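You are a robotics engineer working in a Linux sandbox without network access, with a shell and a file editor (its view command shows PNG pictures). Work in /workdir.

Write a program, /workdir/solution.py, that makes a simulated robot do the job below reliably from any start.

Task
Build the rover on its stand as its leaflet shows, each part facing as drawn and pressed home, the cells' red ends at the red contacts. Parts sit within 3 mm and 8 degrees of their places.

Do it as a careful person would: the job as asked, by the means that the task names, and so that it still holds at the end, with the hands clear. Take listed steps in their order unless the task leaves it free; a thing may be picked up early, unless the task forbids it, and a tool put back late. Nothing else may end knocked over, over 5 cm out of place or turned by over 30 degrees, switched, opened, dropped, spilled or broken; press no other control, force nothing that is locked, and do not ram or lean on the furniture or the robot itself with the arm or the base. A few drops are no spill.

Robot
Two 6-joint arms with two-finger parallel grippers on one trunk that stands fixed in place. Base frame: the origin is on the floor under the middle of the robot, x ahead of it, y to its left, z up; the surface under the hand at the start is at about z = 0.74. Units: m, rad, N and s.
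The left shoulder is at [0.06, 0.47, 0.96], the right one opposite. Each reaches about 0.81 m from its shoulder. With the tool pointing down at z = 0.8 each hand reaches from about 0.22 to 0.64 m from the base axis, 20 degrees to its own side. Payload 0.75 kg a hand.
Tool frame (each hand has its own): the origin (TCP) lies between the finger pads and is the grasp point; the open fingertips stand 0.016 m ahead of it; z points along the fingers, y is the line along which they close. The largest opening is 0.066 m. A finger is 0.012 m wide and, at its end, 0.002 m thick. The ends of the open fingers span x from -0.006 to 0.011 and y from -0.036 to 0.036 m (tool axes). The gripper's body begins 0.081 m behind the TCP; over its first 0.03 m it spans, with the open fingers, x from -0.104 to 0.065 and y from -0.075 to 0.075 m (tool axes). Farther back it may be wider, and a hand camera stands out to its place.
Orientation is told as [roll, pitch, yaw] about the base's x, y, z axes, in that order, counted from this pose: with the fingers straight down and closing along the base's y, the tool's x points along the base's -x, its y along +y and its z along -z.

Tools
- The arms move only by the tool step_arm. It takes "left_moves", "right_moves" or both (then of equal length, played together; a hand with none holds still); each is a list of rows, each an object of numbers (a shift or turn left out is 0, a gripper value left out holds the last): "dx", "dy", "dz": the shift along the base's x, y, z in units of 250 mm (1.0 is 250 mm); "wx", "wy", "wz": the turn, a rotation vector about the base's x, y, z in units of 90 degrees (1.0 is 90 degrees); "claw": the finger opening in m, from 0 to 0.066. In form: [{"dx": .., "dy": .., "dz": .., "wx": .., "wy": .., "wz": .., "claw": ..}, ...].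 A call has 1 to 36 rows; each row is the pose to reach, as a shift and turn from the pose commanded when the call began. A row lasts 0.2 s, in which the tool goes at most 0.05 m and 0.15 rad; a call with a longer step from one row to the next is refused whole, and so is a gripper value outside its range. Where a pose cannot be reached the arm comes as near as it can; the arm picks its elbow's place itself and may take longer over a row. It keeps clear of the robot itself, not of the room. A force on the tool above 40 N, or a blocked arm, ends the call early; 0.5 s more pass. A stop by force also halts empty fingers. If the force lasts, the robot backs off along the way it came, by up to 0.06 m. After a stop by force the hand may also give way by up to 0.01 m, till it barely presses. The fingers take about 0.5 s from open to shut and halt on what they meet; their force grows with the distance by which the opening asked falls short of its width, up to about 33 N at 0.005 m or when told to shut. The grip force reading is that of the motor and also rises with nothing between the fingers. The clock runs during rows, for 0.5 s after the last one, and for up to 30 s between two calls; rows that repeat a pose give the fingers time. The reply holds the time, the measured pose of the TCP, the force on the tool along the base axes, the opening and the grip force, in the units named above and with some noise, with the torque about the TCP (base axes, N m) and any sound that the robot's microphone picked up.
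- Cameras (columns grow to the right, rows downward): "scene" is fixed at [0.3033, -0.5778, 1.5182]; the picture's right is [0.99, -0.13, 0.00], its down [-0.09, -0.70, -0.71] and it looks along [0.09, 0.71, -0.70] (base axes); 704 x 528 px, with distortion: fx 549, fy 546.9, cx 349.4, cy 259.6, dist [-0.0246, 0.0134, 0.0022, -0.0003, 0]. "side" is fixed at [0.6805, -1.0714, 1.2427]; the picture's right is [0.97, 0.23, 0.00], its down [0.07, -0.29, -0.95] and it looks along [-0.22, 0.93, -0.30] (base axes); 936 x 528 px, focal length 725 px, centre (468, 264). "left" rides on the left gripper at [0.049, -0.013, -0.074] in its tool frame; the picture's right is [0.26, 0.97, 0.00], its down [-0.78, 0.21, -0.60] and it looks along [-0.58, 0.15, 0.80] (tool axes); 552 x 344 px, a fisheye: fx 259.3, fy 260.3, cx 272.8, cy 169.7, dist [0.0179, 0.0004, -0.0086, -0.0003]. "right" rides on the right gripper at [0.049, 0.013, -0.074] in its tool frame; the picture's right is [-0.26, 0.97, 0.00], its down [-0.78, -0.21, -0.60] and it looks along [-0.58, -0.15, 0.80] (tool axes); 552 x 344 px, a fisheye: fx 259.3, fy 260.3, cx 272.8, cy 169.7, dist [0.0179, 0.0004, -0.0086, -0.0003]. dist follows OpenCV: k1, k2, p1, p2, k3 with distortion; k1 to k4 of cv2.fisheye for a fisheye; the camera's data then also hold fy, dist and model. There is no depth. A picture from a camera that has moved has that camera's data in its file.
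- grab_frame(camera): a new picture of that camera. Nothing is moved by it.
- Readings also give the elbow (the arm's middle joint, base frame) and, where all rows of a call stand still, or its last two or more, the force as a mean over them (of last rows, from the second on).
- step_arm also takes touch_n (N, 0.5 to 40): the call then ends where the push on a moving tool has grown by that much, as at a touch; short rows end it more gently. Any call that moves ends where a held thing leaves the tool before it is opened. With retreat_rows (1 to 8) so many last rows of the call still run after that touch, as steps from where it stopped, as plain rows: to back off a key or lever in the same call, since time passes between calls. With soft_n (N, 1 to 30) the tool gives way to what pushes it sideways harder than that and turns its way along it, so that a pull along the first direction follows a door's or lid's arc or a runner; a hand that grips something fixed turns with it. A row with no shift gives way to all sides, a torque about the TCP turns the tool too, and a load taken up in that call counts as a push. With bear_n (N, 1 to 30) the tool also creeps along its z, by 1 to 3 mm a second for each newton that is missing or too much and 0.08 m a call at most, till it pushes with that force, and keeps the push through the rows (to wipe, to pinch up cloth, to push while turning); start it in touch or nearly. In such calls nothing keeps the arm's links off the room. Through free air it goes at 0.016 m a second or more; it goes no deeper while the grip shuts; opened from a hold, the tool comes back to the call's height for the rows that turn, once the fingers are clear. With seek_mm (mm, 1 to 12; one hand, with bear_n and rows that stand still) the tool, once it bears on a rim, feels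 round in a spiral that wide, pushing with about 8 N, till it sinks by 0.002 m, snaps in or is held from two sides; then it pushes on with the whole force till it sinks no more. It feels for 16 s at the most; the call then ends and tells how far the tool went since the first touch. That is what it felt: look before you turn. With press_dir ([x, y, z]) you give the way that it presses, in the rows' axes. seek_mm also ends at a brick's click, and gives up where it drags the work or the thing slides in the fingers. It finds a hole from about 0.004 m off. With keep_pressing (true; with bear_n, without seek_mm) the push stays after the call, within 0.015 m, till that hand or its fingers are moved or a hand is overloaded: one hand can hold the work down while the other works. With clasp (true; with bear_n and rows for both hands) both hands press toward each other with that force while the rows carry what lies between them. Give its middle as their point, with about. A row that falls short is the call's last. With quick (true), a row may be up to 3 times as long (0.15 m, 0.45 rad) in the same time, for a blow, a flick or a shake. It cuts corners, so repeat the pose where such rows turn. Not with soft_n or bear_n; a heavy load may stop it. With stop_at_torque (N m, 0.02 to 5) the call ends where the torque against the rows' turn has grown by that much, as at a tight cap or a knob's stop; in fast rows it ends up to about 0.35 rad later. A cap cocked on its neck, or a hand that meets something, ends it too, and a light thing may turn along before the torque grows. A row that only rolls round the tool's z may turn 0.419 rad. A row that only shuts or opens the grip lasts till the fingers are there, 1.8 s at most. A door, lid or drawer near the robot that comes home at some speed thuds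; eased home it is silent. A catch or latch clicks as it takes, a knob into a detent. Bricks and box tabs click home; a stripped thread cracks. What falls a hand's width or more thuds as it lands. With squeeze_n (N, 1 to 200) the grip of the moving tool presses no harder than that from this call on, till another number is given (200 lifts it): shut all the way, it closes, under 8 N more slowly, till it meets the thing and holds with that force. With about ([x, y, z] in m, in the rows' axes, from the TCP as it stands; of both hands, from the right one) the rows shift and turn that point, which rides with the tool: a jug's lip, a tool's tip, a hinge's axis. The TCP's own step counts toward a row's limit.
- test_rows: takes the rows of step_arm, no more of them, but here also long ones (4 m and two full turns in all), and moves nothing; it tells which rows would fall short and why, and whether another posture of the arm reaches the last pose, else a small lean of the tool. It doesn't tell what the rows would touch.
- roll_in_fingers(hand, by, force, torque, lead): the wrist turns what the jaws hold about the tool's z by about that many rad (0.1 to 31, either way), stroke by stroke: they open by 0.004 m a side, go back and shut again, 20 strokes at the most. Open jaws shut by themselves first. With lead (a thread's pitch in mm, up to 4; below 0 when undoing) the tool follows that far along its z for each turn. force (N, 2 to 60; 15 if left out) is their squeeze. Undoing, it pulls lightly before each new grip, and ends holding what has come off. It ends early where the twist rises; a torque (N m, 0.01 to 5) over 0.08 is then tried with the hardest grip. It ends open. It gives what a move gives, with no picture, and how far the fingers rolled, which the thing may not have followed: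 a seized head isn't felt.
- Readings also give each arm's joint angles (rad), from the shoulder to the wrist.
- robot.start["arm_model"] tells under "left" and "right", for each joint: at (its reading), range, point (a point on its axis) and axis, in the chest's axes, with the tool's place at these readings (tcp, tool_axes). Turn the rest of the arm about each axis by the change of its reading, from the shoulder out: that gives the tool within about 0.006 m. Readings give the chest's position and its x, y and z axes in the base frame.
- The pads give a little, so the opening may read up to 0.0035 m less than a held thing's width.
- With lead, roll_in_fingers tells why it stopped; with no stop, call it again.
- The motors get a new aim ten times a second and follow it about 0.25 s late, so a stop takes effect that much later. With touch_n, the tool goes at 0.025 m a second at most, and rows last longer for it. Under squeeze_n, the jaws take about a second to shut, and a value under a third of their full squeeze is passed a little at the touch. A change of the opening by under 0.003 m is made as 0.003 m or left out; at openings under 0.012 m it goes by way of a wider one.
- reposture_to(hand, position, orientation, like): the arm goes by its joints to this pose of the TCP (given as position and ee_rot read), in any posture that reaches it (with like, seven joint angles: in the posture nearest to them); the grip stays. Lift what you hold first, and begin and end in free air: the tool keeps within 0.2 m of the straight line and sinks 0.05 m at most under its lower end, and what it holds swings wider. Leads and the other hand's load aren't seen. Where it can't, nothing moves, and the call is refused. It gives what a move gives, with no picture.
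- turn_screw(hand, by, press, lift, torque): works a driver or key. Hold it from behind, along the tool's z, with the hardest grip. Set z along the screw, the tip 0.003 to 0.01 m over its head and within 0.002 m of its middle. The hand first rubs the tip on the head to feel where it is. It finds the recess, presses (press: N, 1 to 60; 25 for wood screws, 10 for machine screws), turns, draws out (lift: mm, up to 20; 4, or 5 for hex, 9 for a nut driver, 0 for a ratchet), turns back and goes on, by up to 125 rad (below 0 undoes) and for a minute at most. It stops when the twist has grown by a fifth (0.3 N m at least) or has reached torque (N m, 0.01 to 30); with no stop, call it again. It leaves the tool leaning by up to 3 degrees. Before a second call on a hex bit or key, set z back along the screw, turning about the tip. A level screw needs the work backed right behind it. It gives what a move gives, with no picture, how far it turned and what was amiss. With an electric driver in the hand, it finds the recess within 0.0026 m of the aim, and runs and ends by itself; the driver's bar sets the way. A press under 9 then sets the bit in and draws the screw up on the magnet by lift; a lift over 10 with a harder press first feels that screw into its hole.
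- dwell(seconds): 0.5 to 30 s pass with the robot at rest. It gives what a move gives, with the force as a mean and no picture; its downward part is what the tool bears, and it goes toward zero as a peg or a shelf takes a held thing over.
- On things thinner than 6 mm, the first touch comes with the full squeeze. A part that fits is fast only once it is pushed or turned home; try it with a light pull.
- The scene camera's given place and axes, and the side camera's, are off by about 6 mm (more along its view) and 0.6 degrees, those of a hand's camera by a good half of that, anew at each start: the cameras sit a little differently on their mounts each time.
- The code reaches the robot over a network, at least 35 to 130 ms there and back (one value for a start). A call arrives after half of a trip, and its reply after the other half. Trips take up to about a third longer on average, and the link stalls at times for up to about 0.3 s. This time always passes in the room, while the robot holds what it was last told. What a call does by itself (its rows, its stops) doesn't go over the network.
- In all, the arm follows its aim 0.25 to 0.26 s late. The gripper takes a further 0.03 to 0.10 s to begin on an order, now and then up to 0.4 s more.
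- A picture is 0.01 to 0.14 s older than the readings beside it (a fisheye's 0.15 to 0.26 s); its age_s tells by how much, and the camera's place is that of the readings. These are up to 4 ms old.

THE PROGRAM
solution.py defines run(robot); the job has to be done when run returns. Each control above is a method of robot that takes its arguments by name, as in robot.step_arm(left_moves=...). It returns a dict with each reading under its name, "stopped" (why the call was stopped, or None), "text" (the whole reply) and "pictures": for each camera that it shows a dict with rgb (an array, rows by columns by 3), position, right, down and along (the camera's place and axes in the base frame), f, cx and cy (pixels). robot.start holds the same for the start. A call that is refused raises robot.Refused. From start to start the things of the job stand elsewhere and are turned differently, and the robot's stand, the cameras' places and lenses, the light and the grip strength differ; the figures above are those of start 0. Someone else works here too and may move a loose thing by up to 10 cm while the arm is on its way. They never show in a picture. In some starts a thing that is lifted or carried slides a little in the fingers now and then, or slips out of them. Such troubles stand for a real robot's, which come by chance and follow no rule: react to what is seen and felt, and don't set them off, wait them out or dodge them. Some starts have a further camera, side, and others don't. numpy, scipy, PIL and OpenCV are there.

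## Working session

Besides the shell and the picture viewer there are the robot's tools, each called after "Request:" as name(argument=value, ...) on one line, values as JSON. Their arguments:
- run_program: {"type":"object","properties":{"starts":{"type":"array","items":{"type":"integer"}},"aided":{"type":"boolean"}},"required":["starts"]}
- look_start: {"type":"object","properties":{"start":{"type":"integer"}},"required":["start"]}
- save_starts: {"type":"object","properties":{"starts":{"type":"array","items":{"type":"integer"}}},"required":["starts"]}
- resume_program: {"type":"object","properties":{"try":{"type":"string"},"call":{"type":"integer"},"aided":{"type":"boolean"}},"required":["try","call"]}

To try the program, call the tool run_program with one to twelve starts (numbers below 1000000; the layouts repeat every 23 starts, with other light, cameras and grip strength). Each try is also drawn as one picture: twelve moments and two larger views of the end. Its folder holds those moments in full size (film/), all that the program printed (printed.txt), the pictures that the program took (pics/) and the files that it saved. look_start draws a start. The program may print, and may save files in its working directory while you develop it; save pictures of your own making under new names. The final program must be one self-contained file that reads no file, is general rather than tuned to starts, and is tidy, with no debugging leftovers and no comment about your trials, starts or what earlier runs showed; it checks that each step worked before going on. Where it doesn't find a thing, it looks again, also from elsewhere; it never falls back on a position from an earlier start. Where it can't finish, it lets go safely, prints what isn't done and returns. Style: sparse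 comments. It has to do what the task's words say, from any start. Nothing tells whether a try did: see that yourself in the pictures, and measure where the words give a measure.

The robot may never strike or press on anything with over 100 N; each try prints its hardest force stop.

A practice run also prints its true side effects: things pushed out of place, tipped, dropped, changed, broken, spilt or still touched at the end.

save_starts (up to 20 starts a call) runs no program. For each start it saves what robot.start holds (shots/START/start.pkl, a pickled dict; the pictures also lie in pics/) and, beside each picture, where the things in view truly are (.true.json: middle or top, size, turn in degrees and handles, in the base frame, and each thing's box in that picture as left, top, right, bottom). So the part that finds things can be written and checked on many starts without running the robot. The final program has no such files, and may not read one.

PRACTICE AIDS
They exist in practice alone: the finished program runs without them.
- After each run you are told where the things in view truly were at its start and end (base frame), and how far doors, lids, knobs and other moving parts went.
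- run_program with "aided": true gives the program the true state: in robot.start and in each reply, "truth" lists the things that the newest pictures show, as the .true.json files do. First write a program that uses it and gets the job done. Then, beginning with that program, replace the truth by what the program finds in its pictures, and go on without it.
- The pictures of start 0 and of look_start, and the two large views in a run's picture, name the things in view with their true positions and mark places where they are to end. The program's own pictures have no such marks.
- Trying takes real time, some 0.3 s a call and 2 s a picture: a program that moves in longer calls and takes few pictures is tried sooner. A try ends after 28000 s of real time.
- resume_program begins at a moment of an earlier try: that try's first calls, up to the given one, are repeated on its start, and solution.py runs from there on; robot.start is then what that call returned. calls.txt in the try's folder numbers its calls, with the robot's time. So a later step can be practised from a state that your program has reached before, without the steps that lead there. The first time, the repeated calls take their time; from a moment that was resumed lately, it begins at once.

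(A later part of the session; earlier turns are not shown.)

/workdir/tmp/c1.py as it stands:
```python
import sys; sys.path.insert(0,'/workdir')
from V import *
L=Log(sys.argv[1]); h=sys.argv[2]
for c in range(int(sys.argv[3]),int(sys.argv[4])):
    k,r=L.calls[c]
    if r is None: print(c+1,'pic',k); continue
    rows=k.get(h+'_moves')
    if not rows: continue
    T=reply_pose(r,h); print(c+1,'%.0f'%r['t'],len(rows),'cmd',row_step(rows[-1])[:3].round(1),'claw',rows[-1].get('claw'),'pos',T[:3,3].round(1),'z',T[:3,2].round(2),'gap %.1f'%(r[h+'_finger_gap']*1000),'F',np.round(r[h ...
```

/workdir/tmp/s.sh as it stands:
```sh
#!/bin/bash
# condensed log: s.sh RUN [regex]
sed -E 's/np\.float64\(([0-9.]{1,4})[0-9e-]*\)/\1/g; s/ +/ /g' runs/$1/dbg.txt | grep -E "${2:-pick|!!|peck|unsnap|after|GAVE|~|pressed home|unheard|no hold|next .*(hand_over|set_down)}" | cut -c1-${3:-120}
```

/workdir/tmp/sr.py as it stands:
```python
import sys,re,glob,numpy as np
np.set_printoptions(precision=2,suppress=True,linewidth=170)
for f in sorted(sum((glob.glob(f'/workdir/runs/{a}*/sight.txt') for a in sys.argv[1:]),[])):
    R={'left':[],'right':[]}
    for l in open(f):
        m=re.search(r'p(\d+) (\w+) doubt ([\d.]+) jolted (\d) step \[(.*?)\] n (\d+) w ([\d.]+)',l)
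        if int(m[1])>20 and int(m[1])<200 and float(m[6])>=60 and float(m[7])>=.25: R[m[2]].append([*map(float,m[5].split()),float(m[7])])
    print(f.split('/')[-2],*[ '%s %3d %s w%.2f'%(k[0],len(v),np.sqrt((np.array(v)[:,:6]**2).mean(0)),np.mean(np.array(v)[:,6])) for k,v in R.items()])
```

Request:
run_program(starts=[167,168,172,176,177,178,179,181])

```text
start 167: the program ran to its end; ended at 1606 s after 998 calls; force stops 0; side effects: none; picture: runs/034_start167/film.png
truly, at the start (base frame, m): rover wheel middle [0.505, 0.139, 0.771], turned 0.0 degrees; rover wheel middle [0.505, 0.093, 0.771], turned 0.0 degrees; rover wheel middle [0.505, 0.047, 0.771], turned 0.0 degrees; rover wheel middle [0.505, 0.001, 0.771], turned 0.0 degrees; rover cell middle [0.297, -0.01, 0.753], turned -90.0 degrees; rover cell middle [0.337, -0.01, 0.753], turned -90.0 degrees; rover computer middle [0.403, 0.176, 0.748], turned 176.0 degrees; rover heat sink middle [0.298, -0.094, 0.748], turned 146.0 degrees; motor board middle [0.353, -0.295, 0.752], turned 155.0 degrees; rover fuse middle [0.605, -0.334, 0.743], turned 34.0 degrees; rover lamp middle [0.342, -0.45, 0.752], turned 19.0 degrees; rover lamp middle [0.498, -0.362, 0.756], turned -105.0 degrees; laser scanner middle [0.481, -0.283, 0.758], turned 169.0 degrees; camera mast middle [0.436, -0.57, 0.749], turned -33.0 degrees; range sensor middle [0.663, -0.422, 0.747], turned 57.0 degrees; rover bumper middle [0.562, -0.249, 0.75], turned -69.0 degrees
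truly, at the end (base frame, m): rover wheel middle [0.368, -0.113, 0.78], turned 0.0 degrees; rover wheel middle [0.472, -0.113, 0.78], turned 0.0 degrees; rover wheel middle [0.368, -0.227, 0.78], turned 0.0 degrees; rover wheel middle [0.472, -0.227, 0.78], turned 0.0 degrees; rover cell middle [0.403, -0.17, 0.806], turned -90.0 degrees; rover cell middle [0.437, -0.17, 0.805], turned -90.0 degrees; rover computer middle [0.42, -0.17, 0.829], turned -90.0 degrees; rover heat sink middle [0.426, -0.17, 0.832], turned 0.0 degrees; motor board middle [0.393, -0.17, 0.833], turned -90.0 degrees; rover fuse middle [0.477, -0.2, 0.806], turned -90.0 degrees; rover lamp middle [0.354, -0.139, 0.808], turned 161.0 degrees; rover lamp middle [0.354, -0.201, 0.808], turned -178.0 degrees; laser scanner middle [0.5, -0.17, 0.823], turned 59.0 degrees; camera mast middle [0.353, -0.17, 0.847], turned -92.0 degrees; range sensor middle [0.325, -0.17, 0.814], turned -90.0 degrees; rover bumper middle [0.308, -0.17, 0.806], turned -90.0 degrees
t 1606 cpu 199 pics 212 calls 998 seated 16 [] rss 470

start 168: the program ran to its end; ended at 1906 s after 1147 calls; force stops 0; side effects: none; picture: runs/034_start168/film.png
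truly, at the start (base frame, m): rover wheel middle [0.555, 0.239, 0.771], turned 0.0 degrees; rover wheel middle [0.555, 0.193, 0.771], turned 0.0 degrees; rover wheel middle [0.555, 0.147, 0.771], turned 0.0 degrees; rover wheel middle [0.555, 0.101, 0.771], turned 0.0 degrees; rover cell middle [0.347, 0.09, 0.753], turned -90.0 degrees; rover cell middle [0.387, 0.09, 0.753], turned -90.0 degrees; rover computer middle [0.46, 0.282, 0.748], turned 155.0 degrees; rover heat sink middle [0.316, -0.038, 0.748], turned 28.0 degrees; motor board middle [0.303, -0.419, 0.752], turned 98.0 degrees; rover fuse middle [0.51, -0.199, 0.743], turned -111.0 degrees; rover lamp middle [0.36, 0.013, 0.752], turned -176.0 degrees; rover lamp middle [0.68, -0.364, 0.752], turned 144.0 degrees; laser scanner middle [0.389, -0.289, 0.757], turned -155.0 degrees; camera mast middle [0.691, -0.296, 0.749], turned 100.0 degrees; range sensor middle [0.3, -0.357, 0.747], turned -36.0 degrees; rover bumper middle [0.301, -0.265, 0.75], turned -102.0 degrees
truly, at the end (base frame, m): rover wheel middle [0.417, -0.013, 0.78], turned 0.0 degrees; rover wheel middle [0.521, -0.012, 0.78], turned 0.0 degrees; rover wheel middle [0.418, -0.127, 0.78], turned -180.0 degrees; rover wheel middle [0.522, -0.127, 0.78], turned -180.0 degrees; rover cell middle [0.453, -0.07, 0.805], turned -90.0 degrees; rover cell middle [0.487, -0.07, 0.805], turned -90.0 degrees; rover computer middle [0.47, -0.07, 0.829], turned -89.0 degrees; rover heat sink middle [0.476, -0.07, 0.832], turned 0.0 degrees; motor board middle [0.443, -0.07, 0.833], turned -90.0 degrees; rover fuse middle [0.527, -0.099, 0.806], turned -90.0 degrees; rover lamp middle [0.404, -0.101, 0.808], turned -75.0 degrees; rover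 lamp middle [0.403, -0.039, 0.808], turned 149.0 degrees; laser scanner middle [0.55, -0.069, 0.823], turned 127.0 degrees; camera mast middle [0.402, -0.07, 0.847], turned -91.0 degrees; range sensor middle [0.375, -0.07, 0.814], turned -90.0 degrees; rover bumper middle [0.358, -0.071, 0.806], turned 91.0 degrees
t 1906 cpu 252 pics 255 calls 1147 seated 16 [] rss 470

start 172: the program ran to its end; ended at 1666 s after 1029 calls; force stops 0; side effects: none; picture: runs/034_start172/film.png
truly, at the start (base frame, m): rover wheel middle [0.555, 0.289, 0.771], turned 0.0 degrees; rover wheel middle [0.555, 0.243, 0.771], turned 0.0 degrees; rover wheel middle [0.555, 0.197, 0.771], turned 0.0 degrees; rover wheel middle [0.555, 0.151, 0.771], turned 0.0 degrees; rover cell middle [0.347, 0.14, 0.753], turned -90.0 degrees; rover cell middle [0.387, 0.14, 0.753], turned -90.0 degrees; rover computer middle [0.464, 0.189, 0.748], turned 113.0 degrees; rover heat sink middle [0.513, 0.088, 0.748], turned -96.0 degrees; motor board middle [0.45, 0.075, 0.752], turned 76.0 degrees; rover fuse middle [0.592, -0.358, 0.746], turned 80.0 degrees; rover lamp middle [0.628, -0.203, 0.752], turned 160.0 degrees; rover lamp middle [0.405, -0.13, 0.752], turned -153.0 degrees; laser scanner middle [0.354, -0.125, 0.758], turned -71.0 degrees; camera mast middle [0.438, -0.443, 0.749], turned -146.0 degrees; range sensor middle [0.386, -0.192, 0.747], turned -165.0 degrees; rover bumper middle [0.321, -0.326, 0.75], turned 18.0 degrees
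truly, at the end (base frame, m): rover wheel middle [0.418, 0.037, 0.78], turned 0.0 degrees; rover wheel middle [0.522, 0.037, 0.78], turned 0.0 degrees; rover wheel middle [0.419, -0.077, 0.78], turned 0.0 degrees; rover wheel middle [0.523, -0.077, 0.78], turned 0.0 degrees; rover cell middle [0.453, -0.02, 0.805], turned -91.0 degrees; rover cell middle [0.487, -0.02, 0.805], turned -91.0 degrees; rover computer middle [0.47, -0.02, 0.829], turned -90.0 degrees; rover heat sink middle [0.476, -0.02, 0.832], turned -180.0 degrees; motor board middle [0.443, -0.02, 0.833], turned -90.0 degrees; rover fuse middle [0.528, -0.05, 0.806], turned 89.0 degrees; rover lamp middle [0.404, 0.011, 0.808], turned 165.0 degrees; rover lamp middle [0.405, -0.051, 0.808], turned -101.0 degrees; laser scanner middle [0.55, -0.02, 0.823], turned -45.0 degrees; camera mast middle [0.403, -0.02, 0.847], turned -89.0 degrees; range sensor middle [0.375, -0.02, 0.814], turned -90.0 degrees; rover bumper middle [0.358, -0.02, 0.806], turned -90.0 degrees
t 1666 cpu 220 pics 216 calls 1029 seated 16 [] rss 472

start 176: the program ran to its end; ended at 1689 s after 1022 calls; force stops 0; side effects: none; picture: runs/034_start176/film.png
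truly, at the start (base frame, m): rover wheel middle [0.555, 0.389, 0.771], turned 0.0 degrees; rover wheel middle [0.555, 0.343, 0.771], turned 0.0 degrees; rover wheel middle [0.555, 0.297, 0.771], turned 0.0 degrees; rover wheel middle [0.555, 0.251, 0.771], turned 0.0 degrees; rover cell middle [0.347, 0.24, 0.753], turned -90.0 degrees; rover cell middle [0.386, 0.241, 0.753], turned -89.0 degrees; rover computer middle [0.376, 0.389, 0.756], turned 62.0 degrees; rover heat sink middle [0.627, 0.374, 0.748], turned -41.0 degrees; motor board middle [0.447, 0.216, 0.752], turned -31.0 degrees; rover fuse middle [0.397, -0.247, 0.743], turned -97.0 degrees; rover lamp middle [0.624, -0.088, 0.752], turned 114.0 degrees; rover lamp middle [0.666, -0.274, 0.752], turned -86.0 degrees; laser scanner middle [0.566, 0.181, 0.758], turned -156.0 degrees; camera mast middle [0.622, -0.182, 0.749], turned 7.0 degrees; range sensor middle [0.631, 0.143, 0.747], turned -108.0 degrees; rover bumper middle [0.342, -0.031, 0.75], turned -78.0 degrees
truly, at the end (base frame, m): rover wheel middle [0.418, 0.137, 0.78], turned 0.0 degrees; rover wheel middle [0.522, 0.137, 0.78], turned 0.0 degrees; rover wheel middle [0.419, 0.023, 0.78], turned -180.0 degrees; rover wheel middle [0.523, 0.023, 0.78], turned -180.0 degrees; rover cell middle [0.453, 0.08, 0.805], turned -90.0 degrees; rover cell middle [0.487, 0.08, 0.805], turned -89.0 degrees; rover computer middle [0.47, 0.08, 0.829], turned -90.0 degrees; rover heat sink middle [0.476, 0.08, 0.832], turned 1.0 degrees; motor board middle [0.443, 0.08, 0.833], turned -90.0 degrees; rover fuse middle [0.528, 0.052, 0.806], turned 91.0 degrees; rover lamp middle [0.405, 0.049, 0.808], turned 176.0 degrees; rover lamp middle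 [0.404, 0.111, 0.808], turned -84.0 degrees; laser scanner middle [0.55, 0.08, 0.823], turned 152.0 degrees; camera mast middle [0.403, 0.08, 0.847], turned -90.0 degrees; range sensor middle [0.375, 0.08, 0.814], turned -89.0 degrees; rover bumper middle [0.358, 0.08, 0.806], turned 90.0 degrees
t 1689 cpu 218 pics 232 calls 1022 seated 16 [] rss 468

start 177: the program ran to its end; ended at 1605 s after 1001 calls; force stops 0; side effects: none; picture: runs/034_start177/film.png
truly, at the start (base frame, m): rover wheel middle [0.555, 0.289, 0.771], turned 0.0 degrees; rover wheel middle [0.555, 0.243, 0.771], turned 0.0 degrees; rover wheel middle [0.555, 0.197, 0.771], turned 0.0 degrees; rover wheel middle [0.555, 0.151, 0.771], turned 0.0 degrees; rover cell middle [0.347, 0.14, 0.753], turned -90.0 degrees; rover cell middle [0.387, 0.14, 0.753], turned -90.0 degrees; rover computer middle [0.453, 0.278, 0.754], turned 97.0 degrees; rover heat sink middle [0.468, -0.093, 0.748], turned -118.0 degrees; motor board middle [0.298, -0.332, 0.752], turned -161.0 degrees; rover fuse middle [0.646, -0.411, 0.743], turned 5.0 degrees; rover lamp middle [0.624, -0.254, 0.752], turned 45.0 degrees; rover lamp middle [0.536, -0.235, 0.752], turned -169.0 degrees; laser scanner middle [0.691, -0.318, 0.758], turned 24.0 degrees; camera mast middle [0.384, -0.341, 0.749], turned 170.0 degrees; range sensor middle [0.629, -0.158, 0.747], turned -103.0 degrees; rover bumper middle [0.298, -0.016, 0.75], turned -93.0 degrees
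truly, at the end (base frame, m): rover wheel middle [0.418, 0.037, 0.78], turned 0.0 degrees; rover wheel middle [0.522, 0.037, 0.78], turned 0.0 degrees; rover wheel middle [0.419, -0.077, 0.78], turned -180.0 degrees; rover wheel middle [0.523, -0.077, 0.78], turned -180.0 degrees; rover cell middle [0.453, -0.02, 0.805], turned -90.0 degrees; rover cell middle [0.487, -0.02, 0.806], turned -91.0 degrees; rover computer middle [0.47, -0.02, 0.829], turned -90.0 degrees; rover heat sink middle [0.476, -0.02, 0.832], turned -180.0 degrees; motor board middle [0.443, -0.02, 0.833], turned -90.0 degrees; rover fuse middle [0.527, -0.05, 0.806], turned -88.0 degrees; rover lamp middle [0.404, 0.011, 0.808], turned 54.0 degrees; rover lamp middle [0.404, -0.051, 0.808], turned 106.0 degrees; laser scanner middle [0.55, -0.02, 0.823], turned 79.0 degrees; camera mast middle [0.403, -0.02, 0.847], turned -90.0 degrees; range sensor middle [0.375, -0.02, 0.814], turned -90.0 degrees; rover bumper middle [0.358, -0.02, 0.806], turned -90.0 degrees
t 1605 cpu 221 pics 215 calls 1001 seated 16 [] rss 471

start 178: the program ran to its end; ended at 1671 s after 1029 calls; force stops 0; side effects: none; picture: runs/034_start178/film.png
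truly, at the start (base frame, m): rover wheel middle [0.555, 0.339, 0.771], turned 0.0 degrees; rover wheel middle [0.555, 0.293, 0.771], turned 0.0 degrees; rover wheel middle [0.555, 0.247, 0.771], turned 0.0 degrees; rover wheel middle [0.555, 0.201, 0.771], turned 0.0 degrees; rover cell middle [0.347, 0.19, 0.753], turned -90.0 degrees; rover cell middle [0.387, 0.19, 0.753], turned -90.0 degrees; rover computer middle [0.458, 0.395, 0.748], turned 39.0 degrees; rover heat sink middle [0.388, 0.105, 0.748], turned 129.0 degrees; motor board middle [0.741, -0.23, 0.752], turned 127.0 degrees; rover fuse middle [0.594, 0.123, 0.743], turned 38.0 degrees; rover lamp middle [0.519, -0.236, 0.752], turned 123.0 degrees; rover lamp middle [0.394, -0.076, 0.752], turned 45.0 degrees; laser scanner middle [0.544, -0.139, 0.762], turned -22.0 degrees; camera mast middle [0.37, -0.184, 0.756], turned 109.0 degrees; range sensor middle [0.661, -0.27, 0.747], turned -50.0 degrees; rover bumper middle [0.291, -0.025, 0.75], turned 118.0 degrees
truly, at the end (base frame, m): rover wheel middle [0.417, 0.087, 0.78], turned 0.0 degrees; rover wheel middle [0.521, 0.088, 0.78], turned 0.0 degrees; rover wheel middle [0.418, -0.027, 0.78], turned -180.0 degrees; rover wheel middle [0.522, -0.027, 0.78], turned 0.0 degrees; rover cell middle [0.453, 0.03, 0.806], turned -90.0 degrees; rover cell middle [0.487, 0.03, 0.805], turned -89.0 degrees; rover computer middle [0.47, 0.03, 0.829], turned -89.0 degrees; rover heat sink middle [0.476, 0.03, 0.832], turned 91.0 degrees; motor board middle [0.443, 0.03, 0.833], turned -89.0 degrees; rover fuse middle [0.527, 0.001, 0.806], turned -91.0 degrees; rover lamp middle [0.403, 0.061, 0.808], turned 87.0 degrees; laser scanner middle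 [0.55, 0.031, 0.823], turned 7.0 degrees; camera mast middle [0.402, 0.03, 0.847], turned -90.0 degrees; range sensor middle [0.375, 0.03, 0.814], turned -90.0 degrees; rover bumper middle [0.358, 0.03, 0.806], turned -89.0 degrees; boot stick middle [0.35, -0.494, 0.762], turned -90.0 degrees
t 1671 cpu 226 pics 227 calls 1029 seated 16 [] rss 472

start 179: the program ran to its end; ended at 2125 s after 1200 calls; force stops 0; side effects: rv wheel3 on the floor; picture: runs/034_start179/film.png
truly, at the start (base frame, m): rover wheel middle [0.555, 0.339, 0.771], turned 0.0 degrees; rover wheel middle [0.555, 0.293, 0.771], turned 0.0 degrees; rover wheel middle [0.555, 0.247, 0.771], turned 0.0 degrees; rover wheel middle [0.555, 0.201, 0.771], turned 0.0 degrees; rover cell middle [0.347, 0.19, 0.753], turned -90.0 degrees; rover cell middle [0.387, 0.19, 0.753], turned -90.0 degrees; rover computer middle [0.693, 0.384, 0.748], turned 131.0 degrees; rover heat sink middle [0.505, 0.383, 0.748], turned -12.0 degrees; motor board middle [0.603, 0.08, 0.752], turned -93.0 degrees; rover fuse middle [0.509, -0.275, 0.743], turned -157.0 degrees; rover lamp middle [0.329, -0.101, 0.752], turned 165.0 degrees; rover lamp middle [0.428, -0.177, 0.752], turned 30.0 degrees; laser scanner middle [0.499, -0.068, 0.758], turned 60.0 degrees; camera mast middle [0.617, -0.075, 0.751], turned -88.0 degrees; range sensor middle [0.434, -0.353, 0.747], turned 38.0 degrees; rover bumper middle [0.328, 0.099, 0.75], turned -13.0 degrees
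truly, at the end (base frame, m): rover wheel middle [0.522, 0.087, 0.78], turned 0.0 degrees; rover wheel middle [0.419, -0.027, 0.78], turned -180.0 degrees; rover wheel middle [0.523, -0.027, 0.78], turned 0.0 degrees; rover wheel middle [-1.537, -1.384, 0.028], turned -176.0 degrees; rover cell middle [0.453, 0.03, 0.805], turned -90.0 degrees; rover cell middle [0.487, 0.03, 0.806], turned -90.0 degrees; rover computer middle [0.47, 0.03, 0.829], turned -89.0 degrees; rover heat sink middle [0.476, 0.03, 0.832], turned -179.0 degrees; motor board middle [0.443, 0.029, 0.833], turned -90.0 degrees; rover fuse middle [0.528, 0.001, 0.806], turned -91.0 degrees; rover lamp middle [0.405, -0.001, 0.808], turned 70.0 degrees; rover lamp middle [0.404, 0.061, 0.808], turned -74.0 degrees; laser scanner middle [0.55, 0.03, 0.823], turned -33.0 degrees; camera mast middle [0.403, 0.029, 0.847], turned -88.0 degrees; range sensor middle [0.375, 0.03, 0.814], turned -90.0 degrees; rover bumper middle [0.358, 0.029, 0.806], turned -90.0 degrees
t 2125 cpu 318 pics 310 calls 1200 seated 16 ['wheel'] rss 720

start 181: the program ran to its end; ended at 1683 s after 990 calls; force stops 0; side effects: none; picture: runs/034_start181/film.png
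truly, at the start (base frame, m): rover wheel middle [0.555, 0.189, 0.771], turned 0.0 degrees; rover wheel middle [0.555, 0.143, 0.771], turned 0.0 degrees; rover wheel middle [0.555, 0.097, 0.771], turned 0.0 degrees; rover wheel middle [0.555, 0.051, 0.771], turned 0.0 degrees; rover cell middle [0.347, 0.04, 0.753], turned -90.0 degrees; rover cell middle [0.387, 0.04, 0.753], turned -90.0 degrees; rover computer middle [0.431, 0.236, 0.748], turned -78.0 degrees; rover heat sink middle [0.508, -0.22, 0.748], turned 137.0 degrees; motor board middle [0.493, 0.013, 0.752], turned 128.0 degrees; rover fuse middle [0.303, -0.213, 0.743], turned -151.0 degrees; rover lamp middle [0.696, -0.404, 0.752], turned 6.0 degrees; rover lamp middle [0.277, -0.255, 0.752], turned 177.0 degrees; laser scanner middle [0.302, -0.043, 0.758], turned -23.0 degrees; camera mast middle [0.402, -0.24, 0.749], turned 33.0 degrees; range sensor middle [0.493, -0.409, 0.749], turned -62.0 degrees; rover bumper middle [0.59, -0.191, 0.75], turned 148.0 degrees
truly, at the end (base frame, m): rover wheel middle [0.417, -0.063, 0.78], turned 0.0 degrees; rover wheel middle [0.521, -0.062, 0.78], turned 0.0 degrees; rover wheel middle [0.418, -0.177, 0.78], turned -180.0 degrees; rover wheel middle [0.522, -0.177, 0.78], turned 0.0 degrees; rover cell middle [0.453, -0.12, 0.805], turned -89.0 degrees; rover cell middle [0.487, -0.12, 0.806], turned -90.0 degrees; rover computer middle [0.47, -0.12, 0.829], turned -90.0 degrees; rover heat sink middle [0.476, -0.12, 0.832], turned 90.0 degrees; motor board middle [0.443, -0.12, 0.833], turned -90.0 degrees; rover fuse middle [0.527, -0.149, 0.806], turned -88.0 degrees; rover lamp middle [0.404, -0.089, 0.808], turned 174.0 degrees; rover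 lamp middle [0.404, -0.151, 0.808], turned 101.0 degrees; laser scanner middle [0.55, -0.119, 0.823], turned -31.0 degrees; camera mast middle [0.402, -0.12, 0.847], turned -91.0 degrees; range sensor middle [0.375, -0.12, 0.814], turned -90.0 degrees; rover bumper middle [0.358, -0.121, 0.806], turned 90.0 degrees
t 1683 cpu 212 pics 214 calls 990 seated 16 [] rss 475
```

```bash
cd /workdir; for r in runs/034*; do echo "== $r"; tmp/s.sh $(basename $r) '!!|GAVE|~ stop|rake|thud|pop|stroke .*height|aside|heard: [^s]|peck .* [12]$|unsnapped|pressed home|no hold|slid|jolt|draw' 110; done; python tmp/sr.py 034
```

```text
== runs/034_start167
 261 c149 p41 aside fuse right [0.4] [-19.1 160.6 2.5]
 284 c163 p42 !! the fuse sat askew in the fingers
1162 c714 p152 jolt? 104 n 160 81 [-10.4 0. 2. 0. -1.5 -0. ]
1366 c843 p180 jolt? 292 n 159 93 [ 5.9 -0.1 -4.3 -0. 5.4 -0.6]
1526 c945 p199 jolt? 395 n 257 155 [10.9 -0.4 -0.1 0.4 0.9 -0.3]
1526 c946 p200 jolt? 423 n 267 155 [10.5 -0.2 -0.5 0.2 0.8 -0.4]
== runs/034_start168
 124 c56 p21 aside mast right [0.] [-105. -125. 9.]
 628 c370 p84 unsnapped lamp [ 0.3 0.7 1.2 -0.9 -1. 0.8]
 663 c393 p91 pressed home lamp True 0.9
 986 c595 p133 ~ stopped in row 6 (right hand): the held thing left the tool; the commanded pose is now the me
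 988 c595 p133 !! the arm was stopped on its way
 988 c596 p134 !! the scanner has slipped out
1143 c702 p160 jolt? 121 n 213 112 [ 4.9 -0.1 -2.2 0.1 0.7 -0. ]
1164 c710 p163 !! the range sensor isn't where it was seen
1197 c732 p169 !! the range sensor isn't between the fingers
1665 c993 p220 ~ stopped in row 6 (right hand): the held thing left the tool; the commanded pose is now the me
1666 c993 p220 !! the arm was stopped on its way
1666 c994 p221 !! the wheel has slipped out
1716 c1023 p231 jolt? 74 n 187 131 [ 5.2 -0.1 0.3 0.2 -0.4 0.2]
== runs/034_start172
 316 c180 p45 !! the fuse isn't where it was seen
 328 c186 p48 !! the fuse isn't where it was seen
 371 c209 p55 jolt? 14 n 133 99 [-0.2 0.5 -0.1 -0.5 0.1 -0.6]
1515 c930 p194 jolt? 155 n 115 92 [-2.6 0. -0.5 -0. -2.9 -0.2]
1579 c974 p203 jolt? 352 n 250 137 [10.3 0. -0.1 -0. 0.7 -0.5]
1579 c975 p204 jolt? 418 n 249 137 [10.6 -0.2 -0.3 0.1 0.6 -0.4]
== runs/034_start176
 349 c209 p54 !! the fingers can't get round the lamp
 506 c303 p77 !! the computer isn't where it was seen
 516 c309 p80 !! the computer isn't where it was seen
 856 c526 p132 aside range sensor left [0.] [ -7.1 131.5 7.4]
 992 c608 p150 !! the range sensor isn't between the fingers
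1047 c633 p155 !! the arm was stopped on its way
1075 c642 p157 ~ stopped in row 6 (left hand): the held thing left the tool; the commanded pose is now the mea
1076 c642 p157 !! the arm was stopped on its way
1076 c643 p158 !! the range sensor has slipped out
1116 c666 p164 !! the range sensor isn't between the fingers
== runs/034_start177
1500 c930 p201 jolt? 467 n 234 122 [15.5 0.3 0.6 -0.2 0.5 -0.3]
1525 c952 p203 jolt? 395 n 209 112 [10.5 -0.1 -0.8 0.1 0.7 -0.6]
== runs/034_start178
 257 c138 p43 !! the fuse can't be reached
 269 c143 p45 !! the fuse can't be reached
 554 c325 p84 ~ stopped in row 14 (left hand): the held thing left the tool; the commanded pose is now the mea
 559 c325 p84 !! the arm was stopped on its way
 559 c326 p85 !! the computer has slipped out
1031 c628 p150 !! the range sensor isn't between the fingers
1048 c635 p153 jolt? 253 n 186 84 [11.6 -0. -0.8 -0. 0.9 -0. ]
1061 c646 p153 !! the range sensor isn't between the fingers
== runs/034_start179
 157 c77 p24 aside mast left [0.] [ 0.3 237.6 9. ]
 398 c232 p56 jolt? 191 n 239 128 [ 0.5 0.3 3.8 0.6 3.1 -0.1]
 398 c233 p57 jolt? 174 n 238 111 [ 3.4 -0.2 3.2 -0.9 2.2 0. ]
 676 c402 p98 !! the heat sink isn't where it was seen
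1064 c639 p150 !! the range sensor isn't between the fingers
1344 c811 p181 ~ stopped in row 4 (left hand): the held thing left the tool; the commanded pose is now the mea
1345 c811 p181 !! the arm was stopped on its way
1345 c812 p182 !! the wheel has slipped out
1345 c813 p182 ~ None heard: thud, thud
1448 c858 p203 !! the wheel isn't where it was seen
2016 c1155 p290 jolt? 561 n 225 96 [23.5 0.2 0.3 -0.5 0.6 -0.1]
2119 c1199 p309 GAVE UP wheel no wheel is in sight
== runs/034_start181
 578 c330 p78 ~ stopped in row 6 (left hand): the held thing left the tool; the commanded pose is now the meas
 580 c331 p79 !! the computer has slipped out
 764 c443 p107 jolt? 24 n 153 84 [-3.5 -0. -0.3 0.1 -1.5 0. ]
 782 c449 p109 jolt? 68 n 162 106 [ 9.3 0. -0.3 -0.1 1.5 -0.6]
034_start167 l  40 [0.52 0.47 0.33 0.09 0.11 0.14] w0.46 r  78 [0.45 0.4  0.35 0.11 0.09 0.11] w0.52
034_start168 l  48 [0.49 0.36 0.34 0.1  0.08 0.11] w0.48 r  80 [0.45 0.49 0.36 0.1  0.08 0.09] w0.55
034_start172 l  64 [0.39 0.49 0.3  0.12 0.11 0.11] w0.49 r  61 [0.45 0.43 0.35 0.12 0.08 0.12] w0.48
034_start176 l  67 [0.62 0.46 0.33 0.08 0.12 0.13] w0.53 r  47 [0.56 0.33 0.39 0.1  0.12 0.11] w0.46
034_start177 l  61 [0.6  0.55 0.43 0.12 0.1  0.1 ] w0.47 r  66 [0.59 0.48 0.38 0.09 0.11 0.13] w0.47
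034_start178 l  62 [0.44 0.46 0.31 0.1  0.09 0.13] w0.50 r  59 [0.43 0.38 0.46 0.11 0.08 0.1 ] w0.48
034_start179 l  67 [0.55 0.33 0.4  0.1  0.11 0.13] w0.49 r  44 [0.46 0.42 0.28 0.1  0.09 0.11] w0.50
034_start181 l  46 [0.41 0.41 0.54 0.09 0.1  0.12] w0.46 r  79 [0.4  0.33 0.33 0.09 0.11 0.12] w0.52
```

```bash
cd /workdir; grep -n "wheel\|~\|!!" runs/034_start179/dbg.txt | grep -v identify | tail -42 | cut -c1-220
```

```text
350:1722 c985 p245 next wheel right [('finish', 0.4)]
351:1730 c988 p246 grip wheel 1.84 gap 54.1 [ 0.1 -0.   0.   0.4  0.4 -0.5] 
353:1736 c992 p248 watch wheel 1.61 gap 54.1 [ 0.2  0.1 -0.3 -1.4 -0.2  3.7] 
354:1736 c992 p248 peck wheel 0
359:1754 c1008 p248   ~ None heard: snap
361:1762 c1015 p251 after wheel True 2 1.28 [ 0.1 -0.1 -0.2] 0.2 w [6.4 4.5] rss 720
362:1778 c1021 p253 examine wheel [1.4 1.3 1.3] [] (np.float64(2.2228371636574726), np.float64(0.027031584338242817))
363:1778 c1021 p253 lies wheel 346.4 0.4 0
364:1778 c1021 p253 pick wheel left cost 3.6 (0, 0) 55.4 [ 0.3 -0.   1. ] [0. 0. 0.] sunk -1.2 
365:1796 c1032 p254 closed wheel [-0.9  0.6] gap 53.0 of 55.4 33.2
366:1798 c1034 p255 grip wheel 1.47 gap 53.0 [-0.3  0.2 -0.8 -0.5  0.3 -0.1] 
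367:1798 c1034 p255 next wheel left [('finish', 3.7)]
368:1812 c1037 p256 grip wheel 1.38 gap 52.9 [-3.  -0.4  0.8 -0.1 -0.  -0. ] 
370:1818 c1041 p258 watch wheel 1.24 gap 52.9 [-1.4  0.2  2.4  0.3 -0.5 -0.2] 
371:1821 c1044 p260 watch wheel 1.24 gap 52.9 [ 0.2  0.1 -0.   0.5  0.1 -0.1] 
372:1821 c1044 p260 peck wheel 0
376:1838 c1059 p260   ~ None heard: snap
378:1844 c1065 p263 after wheel True 2 1.35 [-0.3 -0.2 -0.2] 0.4 w [4.5 4.7] rss 720
379:1866 c1072 p265 examine wheel [1.4 1.3 1.3] [] (np.float64(2.304188217202304), np.float64(0.02409460914228877))
380:1866 c1072 p265 lies wheel 252.7 0.5 0
381:1866 c1072 p265 pick wheel left cost 1.0 (0, 0) 55.4 [ 0.5 -0.9  0. ] [ 0.  0. -0.] sunk -0.3 
382:1881 c1083 p266 closed wheel [0.8 0.6] gap 53.4 of 55.4 32.9
383:1883 c1085 p267 grip wheel 2.08 gap 53.4 [-0.2  0.1 -0.3  0.  -0.1  1. ] 
384:1883 c1085 p267 next wheel left [('finish', 0.6)]
385:1887 c1087 p268 grip wheel 1.96 gap 53.4 [ 0.1 -0.  -0.1  0.1  0.1 -0.6] 
387:1893 c1091 p270 watch wheel 1.39 gap 53.4 [ 0.4  0.  -0.9  0.9 -0.2 -1.3] 
388:1893 c1091 p270 peck wheel 0
393:1913 c1108 p270   ~ None heard: snap
395:1920 c1115 p273 after wheel True 2 1.07 [-0.2  0.  -0.4] 0.3 w [4.5 6. ] rss 720
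399:1980 c1141 p284 examine wheel [0.4 0.4 0.4] [] (np.float64(5.9545046704425895), np.float64(0.026088845087209843))
400:1984 c1143 p285 examine wheel [0.4 0.4 0.4] [] (np.float64(6.256861523346119), np.float64(0.02761826679628434))
404:1997 c1148 p287 examine wheel [0.2 0.2 0.1] [np.float64(0.14284757886398491)] (np.float64(20.951204903583747), np.float64(1.477876945141923))
405:2002 c1150 p288 examine wheel [0.2 0.2 0.2] [np.float64(0.19001324912557624)] (np.float64(24.639506408830677), np.float64(1.5271421314302016))
409:2016 c1155 p290 examine wheel [0.4 0.4 0.3] [np.float64(0.19354276554405125)] (np.float64(8.737910464690525), np.float64(0.08171517710239569))
410:2024 c1158 p291 examine wheel [0.4 0.3 0.3] [np.float64(0.10417002205255493)] (np.float64(8.423044261201523), np.float64(0.11073278847405213))
415:2076 c1182 p302 examine wheel [0.5 0.4 0.3] [np.float64(0.2594499632855892)] (np.float64(24.4405744833961), np.float64(0.36742873557258615))
416:2081 c1184 p303 examine wheel [0.2 0.2 0.2] [np.float64(0.06805015533603648)] (np.float64(4.082058816209312), np.float64(0.5070304130617551))
418:2091 c1189 p305 examine wheel [0.3 0.3 0.3] [np.float64(0.23742753443250098)] (np.float64(2.697631162401451), np.float64(0.24202338781527744))
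419:2097 c1191 p306 examine wheel [0.4 0.4 0.3] [np.float64(0.09030315811786999)] (np.float64(7.008250864426635), np.float64(0.5117220974860045))
421:2112 c1196 p308 examine wheel [0.3 0.3 0.3] [np.float64(0.15110008041208556)] (np.float64(1.3059419072148257), np.float64(0.03300207332138624))
422:2119 c1199 p309 examine wheel [0.4 0.4 0.3] [np.float64(0.2208654839981311)] (np.float64(3.829804440547394), np.float64(0.017129489916559475))
426:2119 c1199 p309 GAVE UP wheel no wheel is in sight
```

```bash
cd /workdir; grep -n " c\(7[89][0-9]\|8[01][0-9]\) " runs/034_start179/dbg.txt | grep -v identify | cut -c1-260; python tmp/c1.py 034_start179 left 806 812 | cut -c1-220; cat tmp/sl.py; cat tmp/ps.py
```

```text
262:1285 c780 p174   feel [ 0.5 -0.1  0.4] push 4.9 [-3.  -2.7  4.9]
263:1287 c781 p174   press [ 0.1  0.1 -0.3] push 14.3 [-0.6  0.2 14.3] 0
264:1287 c782 p174   ~ None heard: snap
265:1288 c782 p174   press [-0.  -0.  -0.7] push 18.3 [ 0.6  0.7 18.3] 1
266:1295 c789 p177 after mast True 2 0.57 [-0.1  0.4 -0.3] 3.1 w [5.1 4.4] rss 467
267:1313 c796 p179 examine wheel [1.3 1.3 1.2] [] (np.float64(0.5707617079412556), np.float64(0.009804905582981279))
268:1313 c796 p179 lies wheel 229.5 0.4 0
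269:1313 c796 p179 pick wheel left cost 7.3 (0, 0) 20.0 [-0.  0. -1.] [ 0.  0. 21.] sunk 0.2 
270:1331 c806 p180 closed wheel [-1.1  1.6] gap 19.4 of 20.0 32.7
271:1333 c808 p181 grip wheel 0.87 gap 19.4 [-1.6  0.2 -0.6 -1.2 -1.7  0.8] 
272:1333 c808 p181 next wheel left [('finish', inf), ('hand_over', 7.9)]
273:1344 c811 p181   ~ stopped in row 4 (left hand): the held thing left the tool; the commanded pose is now the measured one heard: thud | stopped in row 4 (left hand): the held thing left the tool; the commanded pose is now the measured one
274:1345 c811 p181 !! the arm was stopped on its way
275:1345 c812 p182 grip wheel -0.25 gap 0.0 [-0.7  0.1  0.8 -1.3  0.9 -0.1] 
276:1345 c812 p182 !! the wheel has slipped out
277:1345 c813 p182   ~ None heard: thud, thud
807 1333 6 cmd [ 4.  -1.6 49.7] claw None pos [552.8 201.8 831.7] z [-0.06 -0.03 -1.  ] gap 19.4 F [ 1.1  0.5 -2.3] q3 0.86
808 pic left
809 1339 20 cmd [ -22.6 -101.9   53.4] claw None pos [533.5  97.8 904.4] z [ 0.43  0.15 -0.89] gap 19.4 F [-1.5  1.1  0.3] q3 0.87
810 1344 20 cmd [-108.7 -192.4   26.7] claw None pos [426.  -95.3 930.1] z [ 0.84 -0.18 -0.5 ] gap 19.4 F [-0.6 -0.8  0.4] q3 0.90
811 1345 5 cmd [-21.3 -23.4 -36. ] claw None pos [ 405.1 -117.4  911.3] z [ 0.86 -0.25 -0.45] gap 0.0 F [ 0.3 -0.2  0.8] q3 0.91
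812 pic left
import sys,glob,re; sys.path.insert(0,'/workdir')
from V import *
np.set_printoptions(precision=0,suppress=True)
for f in sorted(glob.glob('/workdir/runs/*/dbg.txt')):
    run=f.split('/')[-2]
    if int(run[:3])<16: continue
    T=[re.sub(' +',' ',l).strip() for l in open(f)]
    idx=[i for i,l in enumerate(T) if 'left the tool' in l]
    if not idx: continue
    try: L=Log(run)
    except Exception as e: print(run,'no log'); continue
    for i in idx:
        c=int(T[i].split()[1][1:]); hand='left' if 'left hand' in T[i] else 'right'
        name=next((re.search('!! the (.*) has slipped',l)[1] for l in T[i:i+8] if 'has slipped' in l),None)
        last=next(l for l in T[i::-1] if ' closed ' in l)
        name=name or re.search(r'closed (\D*) \[',last)[1]
        nxt=next((l for l in T[i:] if re.search('(identify|examine) '+name,l) and 'examine' in l),'')
        good=[l for l in T[i:i+60] if 'identify '+name in l]
        sp=max(good,key=lambda l: float(re.findall(r'\[ ?(\S+)',l)[1].strip(']')),default='')
        n=sum(1 for k,r in L.calls[:c] if r is None)
        try:
            _,b=bench_from(run,min(n,len(L.pics)-1))
        except Exception as e: print(run,'nobench',e); continue
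        arm=b.arms[hand=='right']; b.link.reply=L.calls[c-1][1]; Tt=arm.tool
        k=L.calls[c-1][0]
        print(run[:11],'t',T[i].split()[0],name,last.split('gap')[1][:13],'tip',apply(Tt,PAD),'z',Tt[:3,2]*10,'y',Tt[:3,1]*10,'thud'*('thud' in T[i]),'->',sp.split(name)[-1][:34])
# sheet of whole pictures with the believed outlines: ps.py RUN i j k ...
import sys; sys.path.insert(0,'/workdir')
from V import *
L=Log(sys.argv[1]); ims=[]
for i in map(int,sys.argv[2:]):
    p=L.pic(i); outl=[Outline(p,s,T,[b for b in p.bodies if b[1] is not T],3) for s,T in p.bodies if s is CHASSIS or any(s is k.shape for k in KINDS.values())]
    im=overlay(p,[o for o in outl if len(o.pixels)],1.4 if p.rgb.shape[1]<600 else 1.1); cv2.putText(im,'p%d'%i,(3,14),0,.5,(255,255,0),1); ims.append(im)
sheet(ims,2)
```

```bash
cd /workdir; OMP_NUM_THREADS=1 python tmp/ps.py 034_start179 180 181 182 183 184 185; OMP_NUM_THREADS=1 python tmp/sl.py | cut -c1-200
```

```text
016_start17 t 169 cell  17.0 of 18.0 tip [-117.  163.   48.] z [  1.  -0. -10.] y [-10.  -0.  -1.]  ->  [-116. 156. 15.] [1.3 1.3] 3
016_start2 t 175 cell  16.8 of 18.0 tip [23. -3. 95.] z [  2.  -0. -10.] y [10. -0.  2.]  ->  [28. 12. 66.] [1.1 1.1] 3
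016_start5 t 1012 mast  32.9 of 34.0 tip [-154. -249.  197.] z [-5.  8. -4.] y [2. 5. 8.] thud ->  [-180. -164. 5.] [0.5 0.3] 3
017_start11 t 137 fuse  18.5 of 20.0 tip [-55. -60. 215.] z [ 1. -9. -3.] y [-9.  1. -4.] thud ->  [-16. -36. 66.] [0. 0.] 3
018_start1 t 1423 range sensor  40.9 of 45.0 tip [-111.  217.  149.] z [ -1. -10.  -2.] y [10. -0. -1.]  ->  [-128. 175.2 15. ] [0.7 0.4] 3
018_start17 t 358 fuse  19.0 of 20.0 tip [-127. -174.  200.] z [ 8. -5. -4.] y [ 1.  8. -6.] thud ->  [-124. -0.2 15. ] [1. 0.8] 2
018_start2 t 393 fuse  17.9 of 19.0 tip [-85. 323. 321.] z [ 4. -6. -7.] y [ 4.  8. -4.] thud ->  [-148. 316. 5.] [0.8 0.8] 2
018_start2 t 1094 motor board  38.9 of 40.0 tip [-25. 305. 173.] z [-1. -9. -5.] y [-10.   1.  -1.] thud ->  [-28.8 356.7 5. ] [1.7 1.7] 2
019_start18 t 518 computer  29.4 of 30.4 tip [203. 329.  40.] z [  2.   2. -10.] y [ 7. -8.  0.]  ->  [241.5 360.1 5. ] [2.3 2.2] 3
019_start32 t 993 motor board  8.1 of 8.6 3 tip [-139.  253.  343.] z [-1. -8. -6.] y [-8.  4. -4.] thud ->  [32. 93.5 30. ] [0.3 0.2] 2
019_start32 t 1480 mast  33.0 of 34.0 tip [-147.   47.   52.] z [-2. -6. -8.] y [-10.   2.   0.]  ->  [-160. -5.3 5. ] [1. 0.9] 2
019_start32 t 1564 mast  32.8 of 34.0 tip [-29. 129. 185.] z [ 8.  4. -5.] y [-6.  8. -2.] thud ->  [-74.2 78.3 5. ] [0.9 0.6] 2
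019_start32 t 1833 mast  33.0 of 34.0 tip [-161.  -31.   43.] z [ 1. -6. -8.] y [10. -0.  1.]  ->  [-172. -118. 5.] [0.9 0.8] 2
019_start32 t 2162 mast  33.4 of 34.0 tip [-170. -139.   42.] z [-2. -7. -7.] y [10. -2. -1.]  ->  [-172. -164.7 5. ] [0.7 0.5] 2
019_start32 t 2458 wheel  53.0 of 55.4 tip [-46. -94.  43.] z [-5.  7. -5.] y [ 7. -0. -7.]  ->  [ -92. -121.9 5. ] [1.8 1.8] 2
019_start36 t 1302 scanner  40.0 of 42.0 tip [ -29. -266.  110.] z [ 3.  0. -9.] y [4. 9. 1.]  ->  [ -84. -260.3 5. ] [0.6 0.6] 2
019_start36 t 1344 scanner  40.3 of 42.0 tip [ -46. -261.   66.] z [ -3.   1. -10.] y [ 8.  6. -1.]  ->  [ -84. -260.3 5. ] [0.6 0.6] 2
019_start36 t 1872 mast  13.3 of 13.2 tip [ -67. -328.  357.] z [ 5.  7. -5.] y [ 7. -0.  7.] thud ->  [-108. -525.4 15. ] [0.7 0.6] 2
022_start60 t 342 fuse  18.9 of 20.0 tip [-117.   63.  125.] z [-2. -9. -3.] y [-2.  3. -9.] thud ->  [-184. -53.7 5. ] [1.4 1.4] 2
025_start70 t 630 bumper  11.0 of 12.0 tip [-124. -416.  240.] z [ -0.   1. -10.] y [5. 8. 0.] thud ->  [-132. -436. 5.] [1.5 1.5] 3
025_start70 t 1936 mast  32.9 of 34.0 tip [127. 181. 139.] z [ 1. -7. -7.] y [10.  2. -1.] thud ->  [150.4 190.2 5. ] [0.5 0.4] 3
025_start70 t 2543 wheel  53.8 of 55.4 tip [ 92. 306.  63.] z [-0. -9. -5.] y [10. -0. -1.]  ->  [ 87.9 334.4 30. ] [1.7 1.6] 3
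025_start71 t 227 cell  16.9 of 18.0 tip [-73. 103.  95.] z [  1.  -1. -10.] y [-10.   0.  -1.]  ->  [-44. 166.7 5. ] [1.3 1.3] 2
025_start71 t 577 fuse  18.9 of 20.0 tip [  36. -181.  121.] z [  1.   1. -10.] y [ 1. 10.  1.]  ->  [ 35.1 -249.2 5. ] [1.8 1.8] 3
025_start71 t 656 fuse  17.8 of 19.0 tip [-37.  81. 120.] z [  2.   1. -10.] y [3. 9. 1.]  ->  [-60. 93.2 5. ] [1.8 1.8] 3
025_start74 t 521 computer  9.1 of 9.2 3 tip [ 10. 228.  86.] z [  0.  -0. -10.] y [-1. 10. -0.]  ->  [ 15.6 282. 5. ] [2.4 1.6] 3
025_start78 t 314 bumper  10.8 of 12.0 tip [-101. -358.  116.] z [-4.  4. -8.] y [ 9. -0. -5.]  ->  [-104. -308.2 5. ] [1.7 1.7] 3
025_start78 t 910 motor board  8.2 of 8.6 3 tip [-120.  161.  115.] z [-5. -7. -5.] y [-8.  5.  1.] thud ->  [-68. 3.6 66. ] [0.1 0. ] 2
025_start78 t 1429 mast  32.9 of 34.0 tip [-160.  -47.   58.] z [ 1. -6. -8.] y [-10.  -1.  -0.]  ->  [-164. -131.8 5. ] [0.9 0.8] 3
026_start10 t 484 computer  8.4 of 9.2 3 tip [-40. 265.  57.] z [ -0.  -2. -10.] y [-7.  7. -1.]  ->  [-68. 284.6 15. ] [2. 1.6] 3
027_start11 t 1190 computer  29.5 of 30.4 tip [169. 327.  41.] z [ 2. -4. -9.] y [ 9.  5. -0.]  ->  [201.3 288.3 5. ] [2. 1.7] 2
027_start11 t 1263 computer  29.3 of 30.4 tip [175. 331.  44.] z [  2.  -2. -10.] y [-8. -6. -0.]  ->  [211.1 285.8 5. ] [1.9 1.5] 2
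027_start11 t 1019 range sensor  9.0 of 10.0  tip [ -51. -409.  130.] z [  1.   0. -10.] y [-10.   2.  -1.]  ->  [ -28. -324. 15.] [0.3 0.2] 2
027_start11 t 1189 mast  33.0 of 34.0 tip [-154. -275.   49.] z [-4. -1. -9.] y [-3. 10. -0.]  ->  [-100. -267.8 5. ] [1. 0.9] 2
028_start11 t 135 bumper  10.9 of 12.0 tip [ -16. -291.  111.] z [  2.   1. -10.] y [3. 9. 1.]  ->  [ -39.7 -272.8 5. ] [1.5 1.5] 3
028_start11 t 1384 wheel  53.7 of 55.4 tip [  6. 119.  39.] z [ 1. -7. -7.] y [10.  1. -0.]  ->  [ 1.9 119.3 15. ] [2. 2.] 3
028_start12 t 182 cell  16.9 of 18.0 tip [-116.  159.   44.] z [ -1.   0. -10.] y [-10.  -0.   1.]  -> 
028_start12 t 817 motor board  8.0 of 8.6 3 tip [ -9. 117. 139.] z [-4. -5. -7.] y [-5.  8. -4.] thud ->  [-8. 86.5 15. ] [1.3 1.3] 3
028_start12 t 1427 mast  33.0 of 34.0 tip [-64. 284. 149.] z [  1.   0. -10.] y [6. 8. 1.] thud ->  [-72. 383.7 5. ] [0.9 0.8] 3
028_start12 t 1104 bumper  12.7 of 12.0 tip [-155.   27.  103.] z [-5. -6. -6.] y [-8.  5.  1.]  -> 
028_start12 t 1875 wheel  52.9 of 55.4 tip [ 58. 120. 123.] z [-1. -7. -7.] y [-10.   0.   1.]  ->  [ 41.6 168.6 15. ] [1.2 1.2] 3
028_start13 t 516 computer  29.4 of 30.4 tip [  4. 341.  58.] z [  0.   0. -10.] y [ 8. -6.  0.]  ->  [ -9.2 340.6 5. ] [1.7 1.1] 3
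029_start14 t 380 fuse  17.8 of 19.0 tip [-43. 187. 184.] z [-1. -5. -9.] y [ 5.  7. -5.] thud ->  [-68. 215.1 5. ] [1.9 1.9] 2
029_start14 t 242 fuse  23.1 of 20.0 tip [-103.  -89.    3.] z [ -1.   1. -10.] y [ 9.  4. -0.]  -> 
029_start14 t 3411 wheel  53.7 of 55.4 tip [-54. 143. 133.] z [-5. -8. -2.] y [-2.  4. -9.] thud ->  [-44. 80.7 15. ] [1.8 1.8] 2
029_start15 t 1568 wheel  54.7 of 55.4 tip [-45. -92.  44.] z [-1.  9. -5.] y [-10.   0.   3.]  ->  [-184. -170.1 5. ] [1.3 1.3] 2
034_start16 t 986 scanner  40.0 of 42.0 tip [  24. -127.   96.] z [  2.  -1. -10.] y [  0. -10.   1.]  ->  [ -35.3 -143. 15. ] [0.9 0.9] 3
034_start16 t 1665 wheel  54.9 of 55.4 tip [ -15. -217.  242.] z [ 4.  5. -7.] y [7. 3. 7.] thud ->  [ 28.9 -98.8 5. ] [1. 1.] 2
034_start17 t 1075 range sensor  8.8 of 10.0  tip [ -42. -134.  212.] z [ 1. -9. -5.] y [-5. -5.  7.] thud ->  [ -52. -130.8 15. ] [1.5 1.3] 2
034_start17 t 554 computer  8.5 of 9.2 2 tip [-41. 248. 177.] z [  2.  -0. -10.] y [ 3. 10.  0.] thud ->  [ -8.4 282. 5. ] [1.5 1.1] 3
034_start17 t 1344 wheel  19.4 of 20.0 tip [ -56. -157.  164.] z [ 9. -3. -4.] y [ 1.  9. -4.] thud ->  [32. 20. 15.] [0.4 0.4] 1
034_start18 t 578 computer  29.2 of 30.4 tip [  3. 361.  39.] z [  0.  -0. -10.] y [  2. -10.   0.]  ->  [-52. 354.3 5. ] [1.9 1.8] 3
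```

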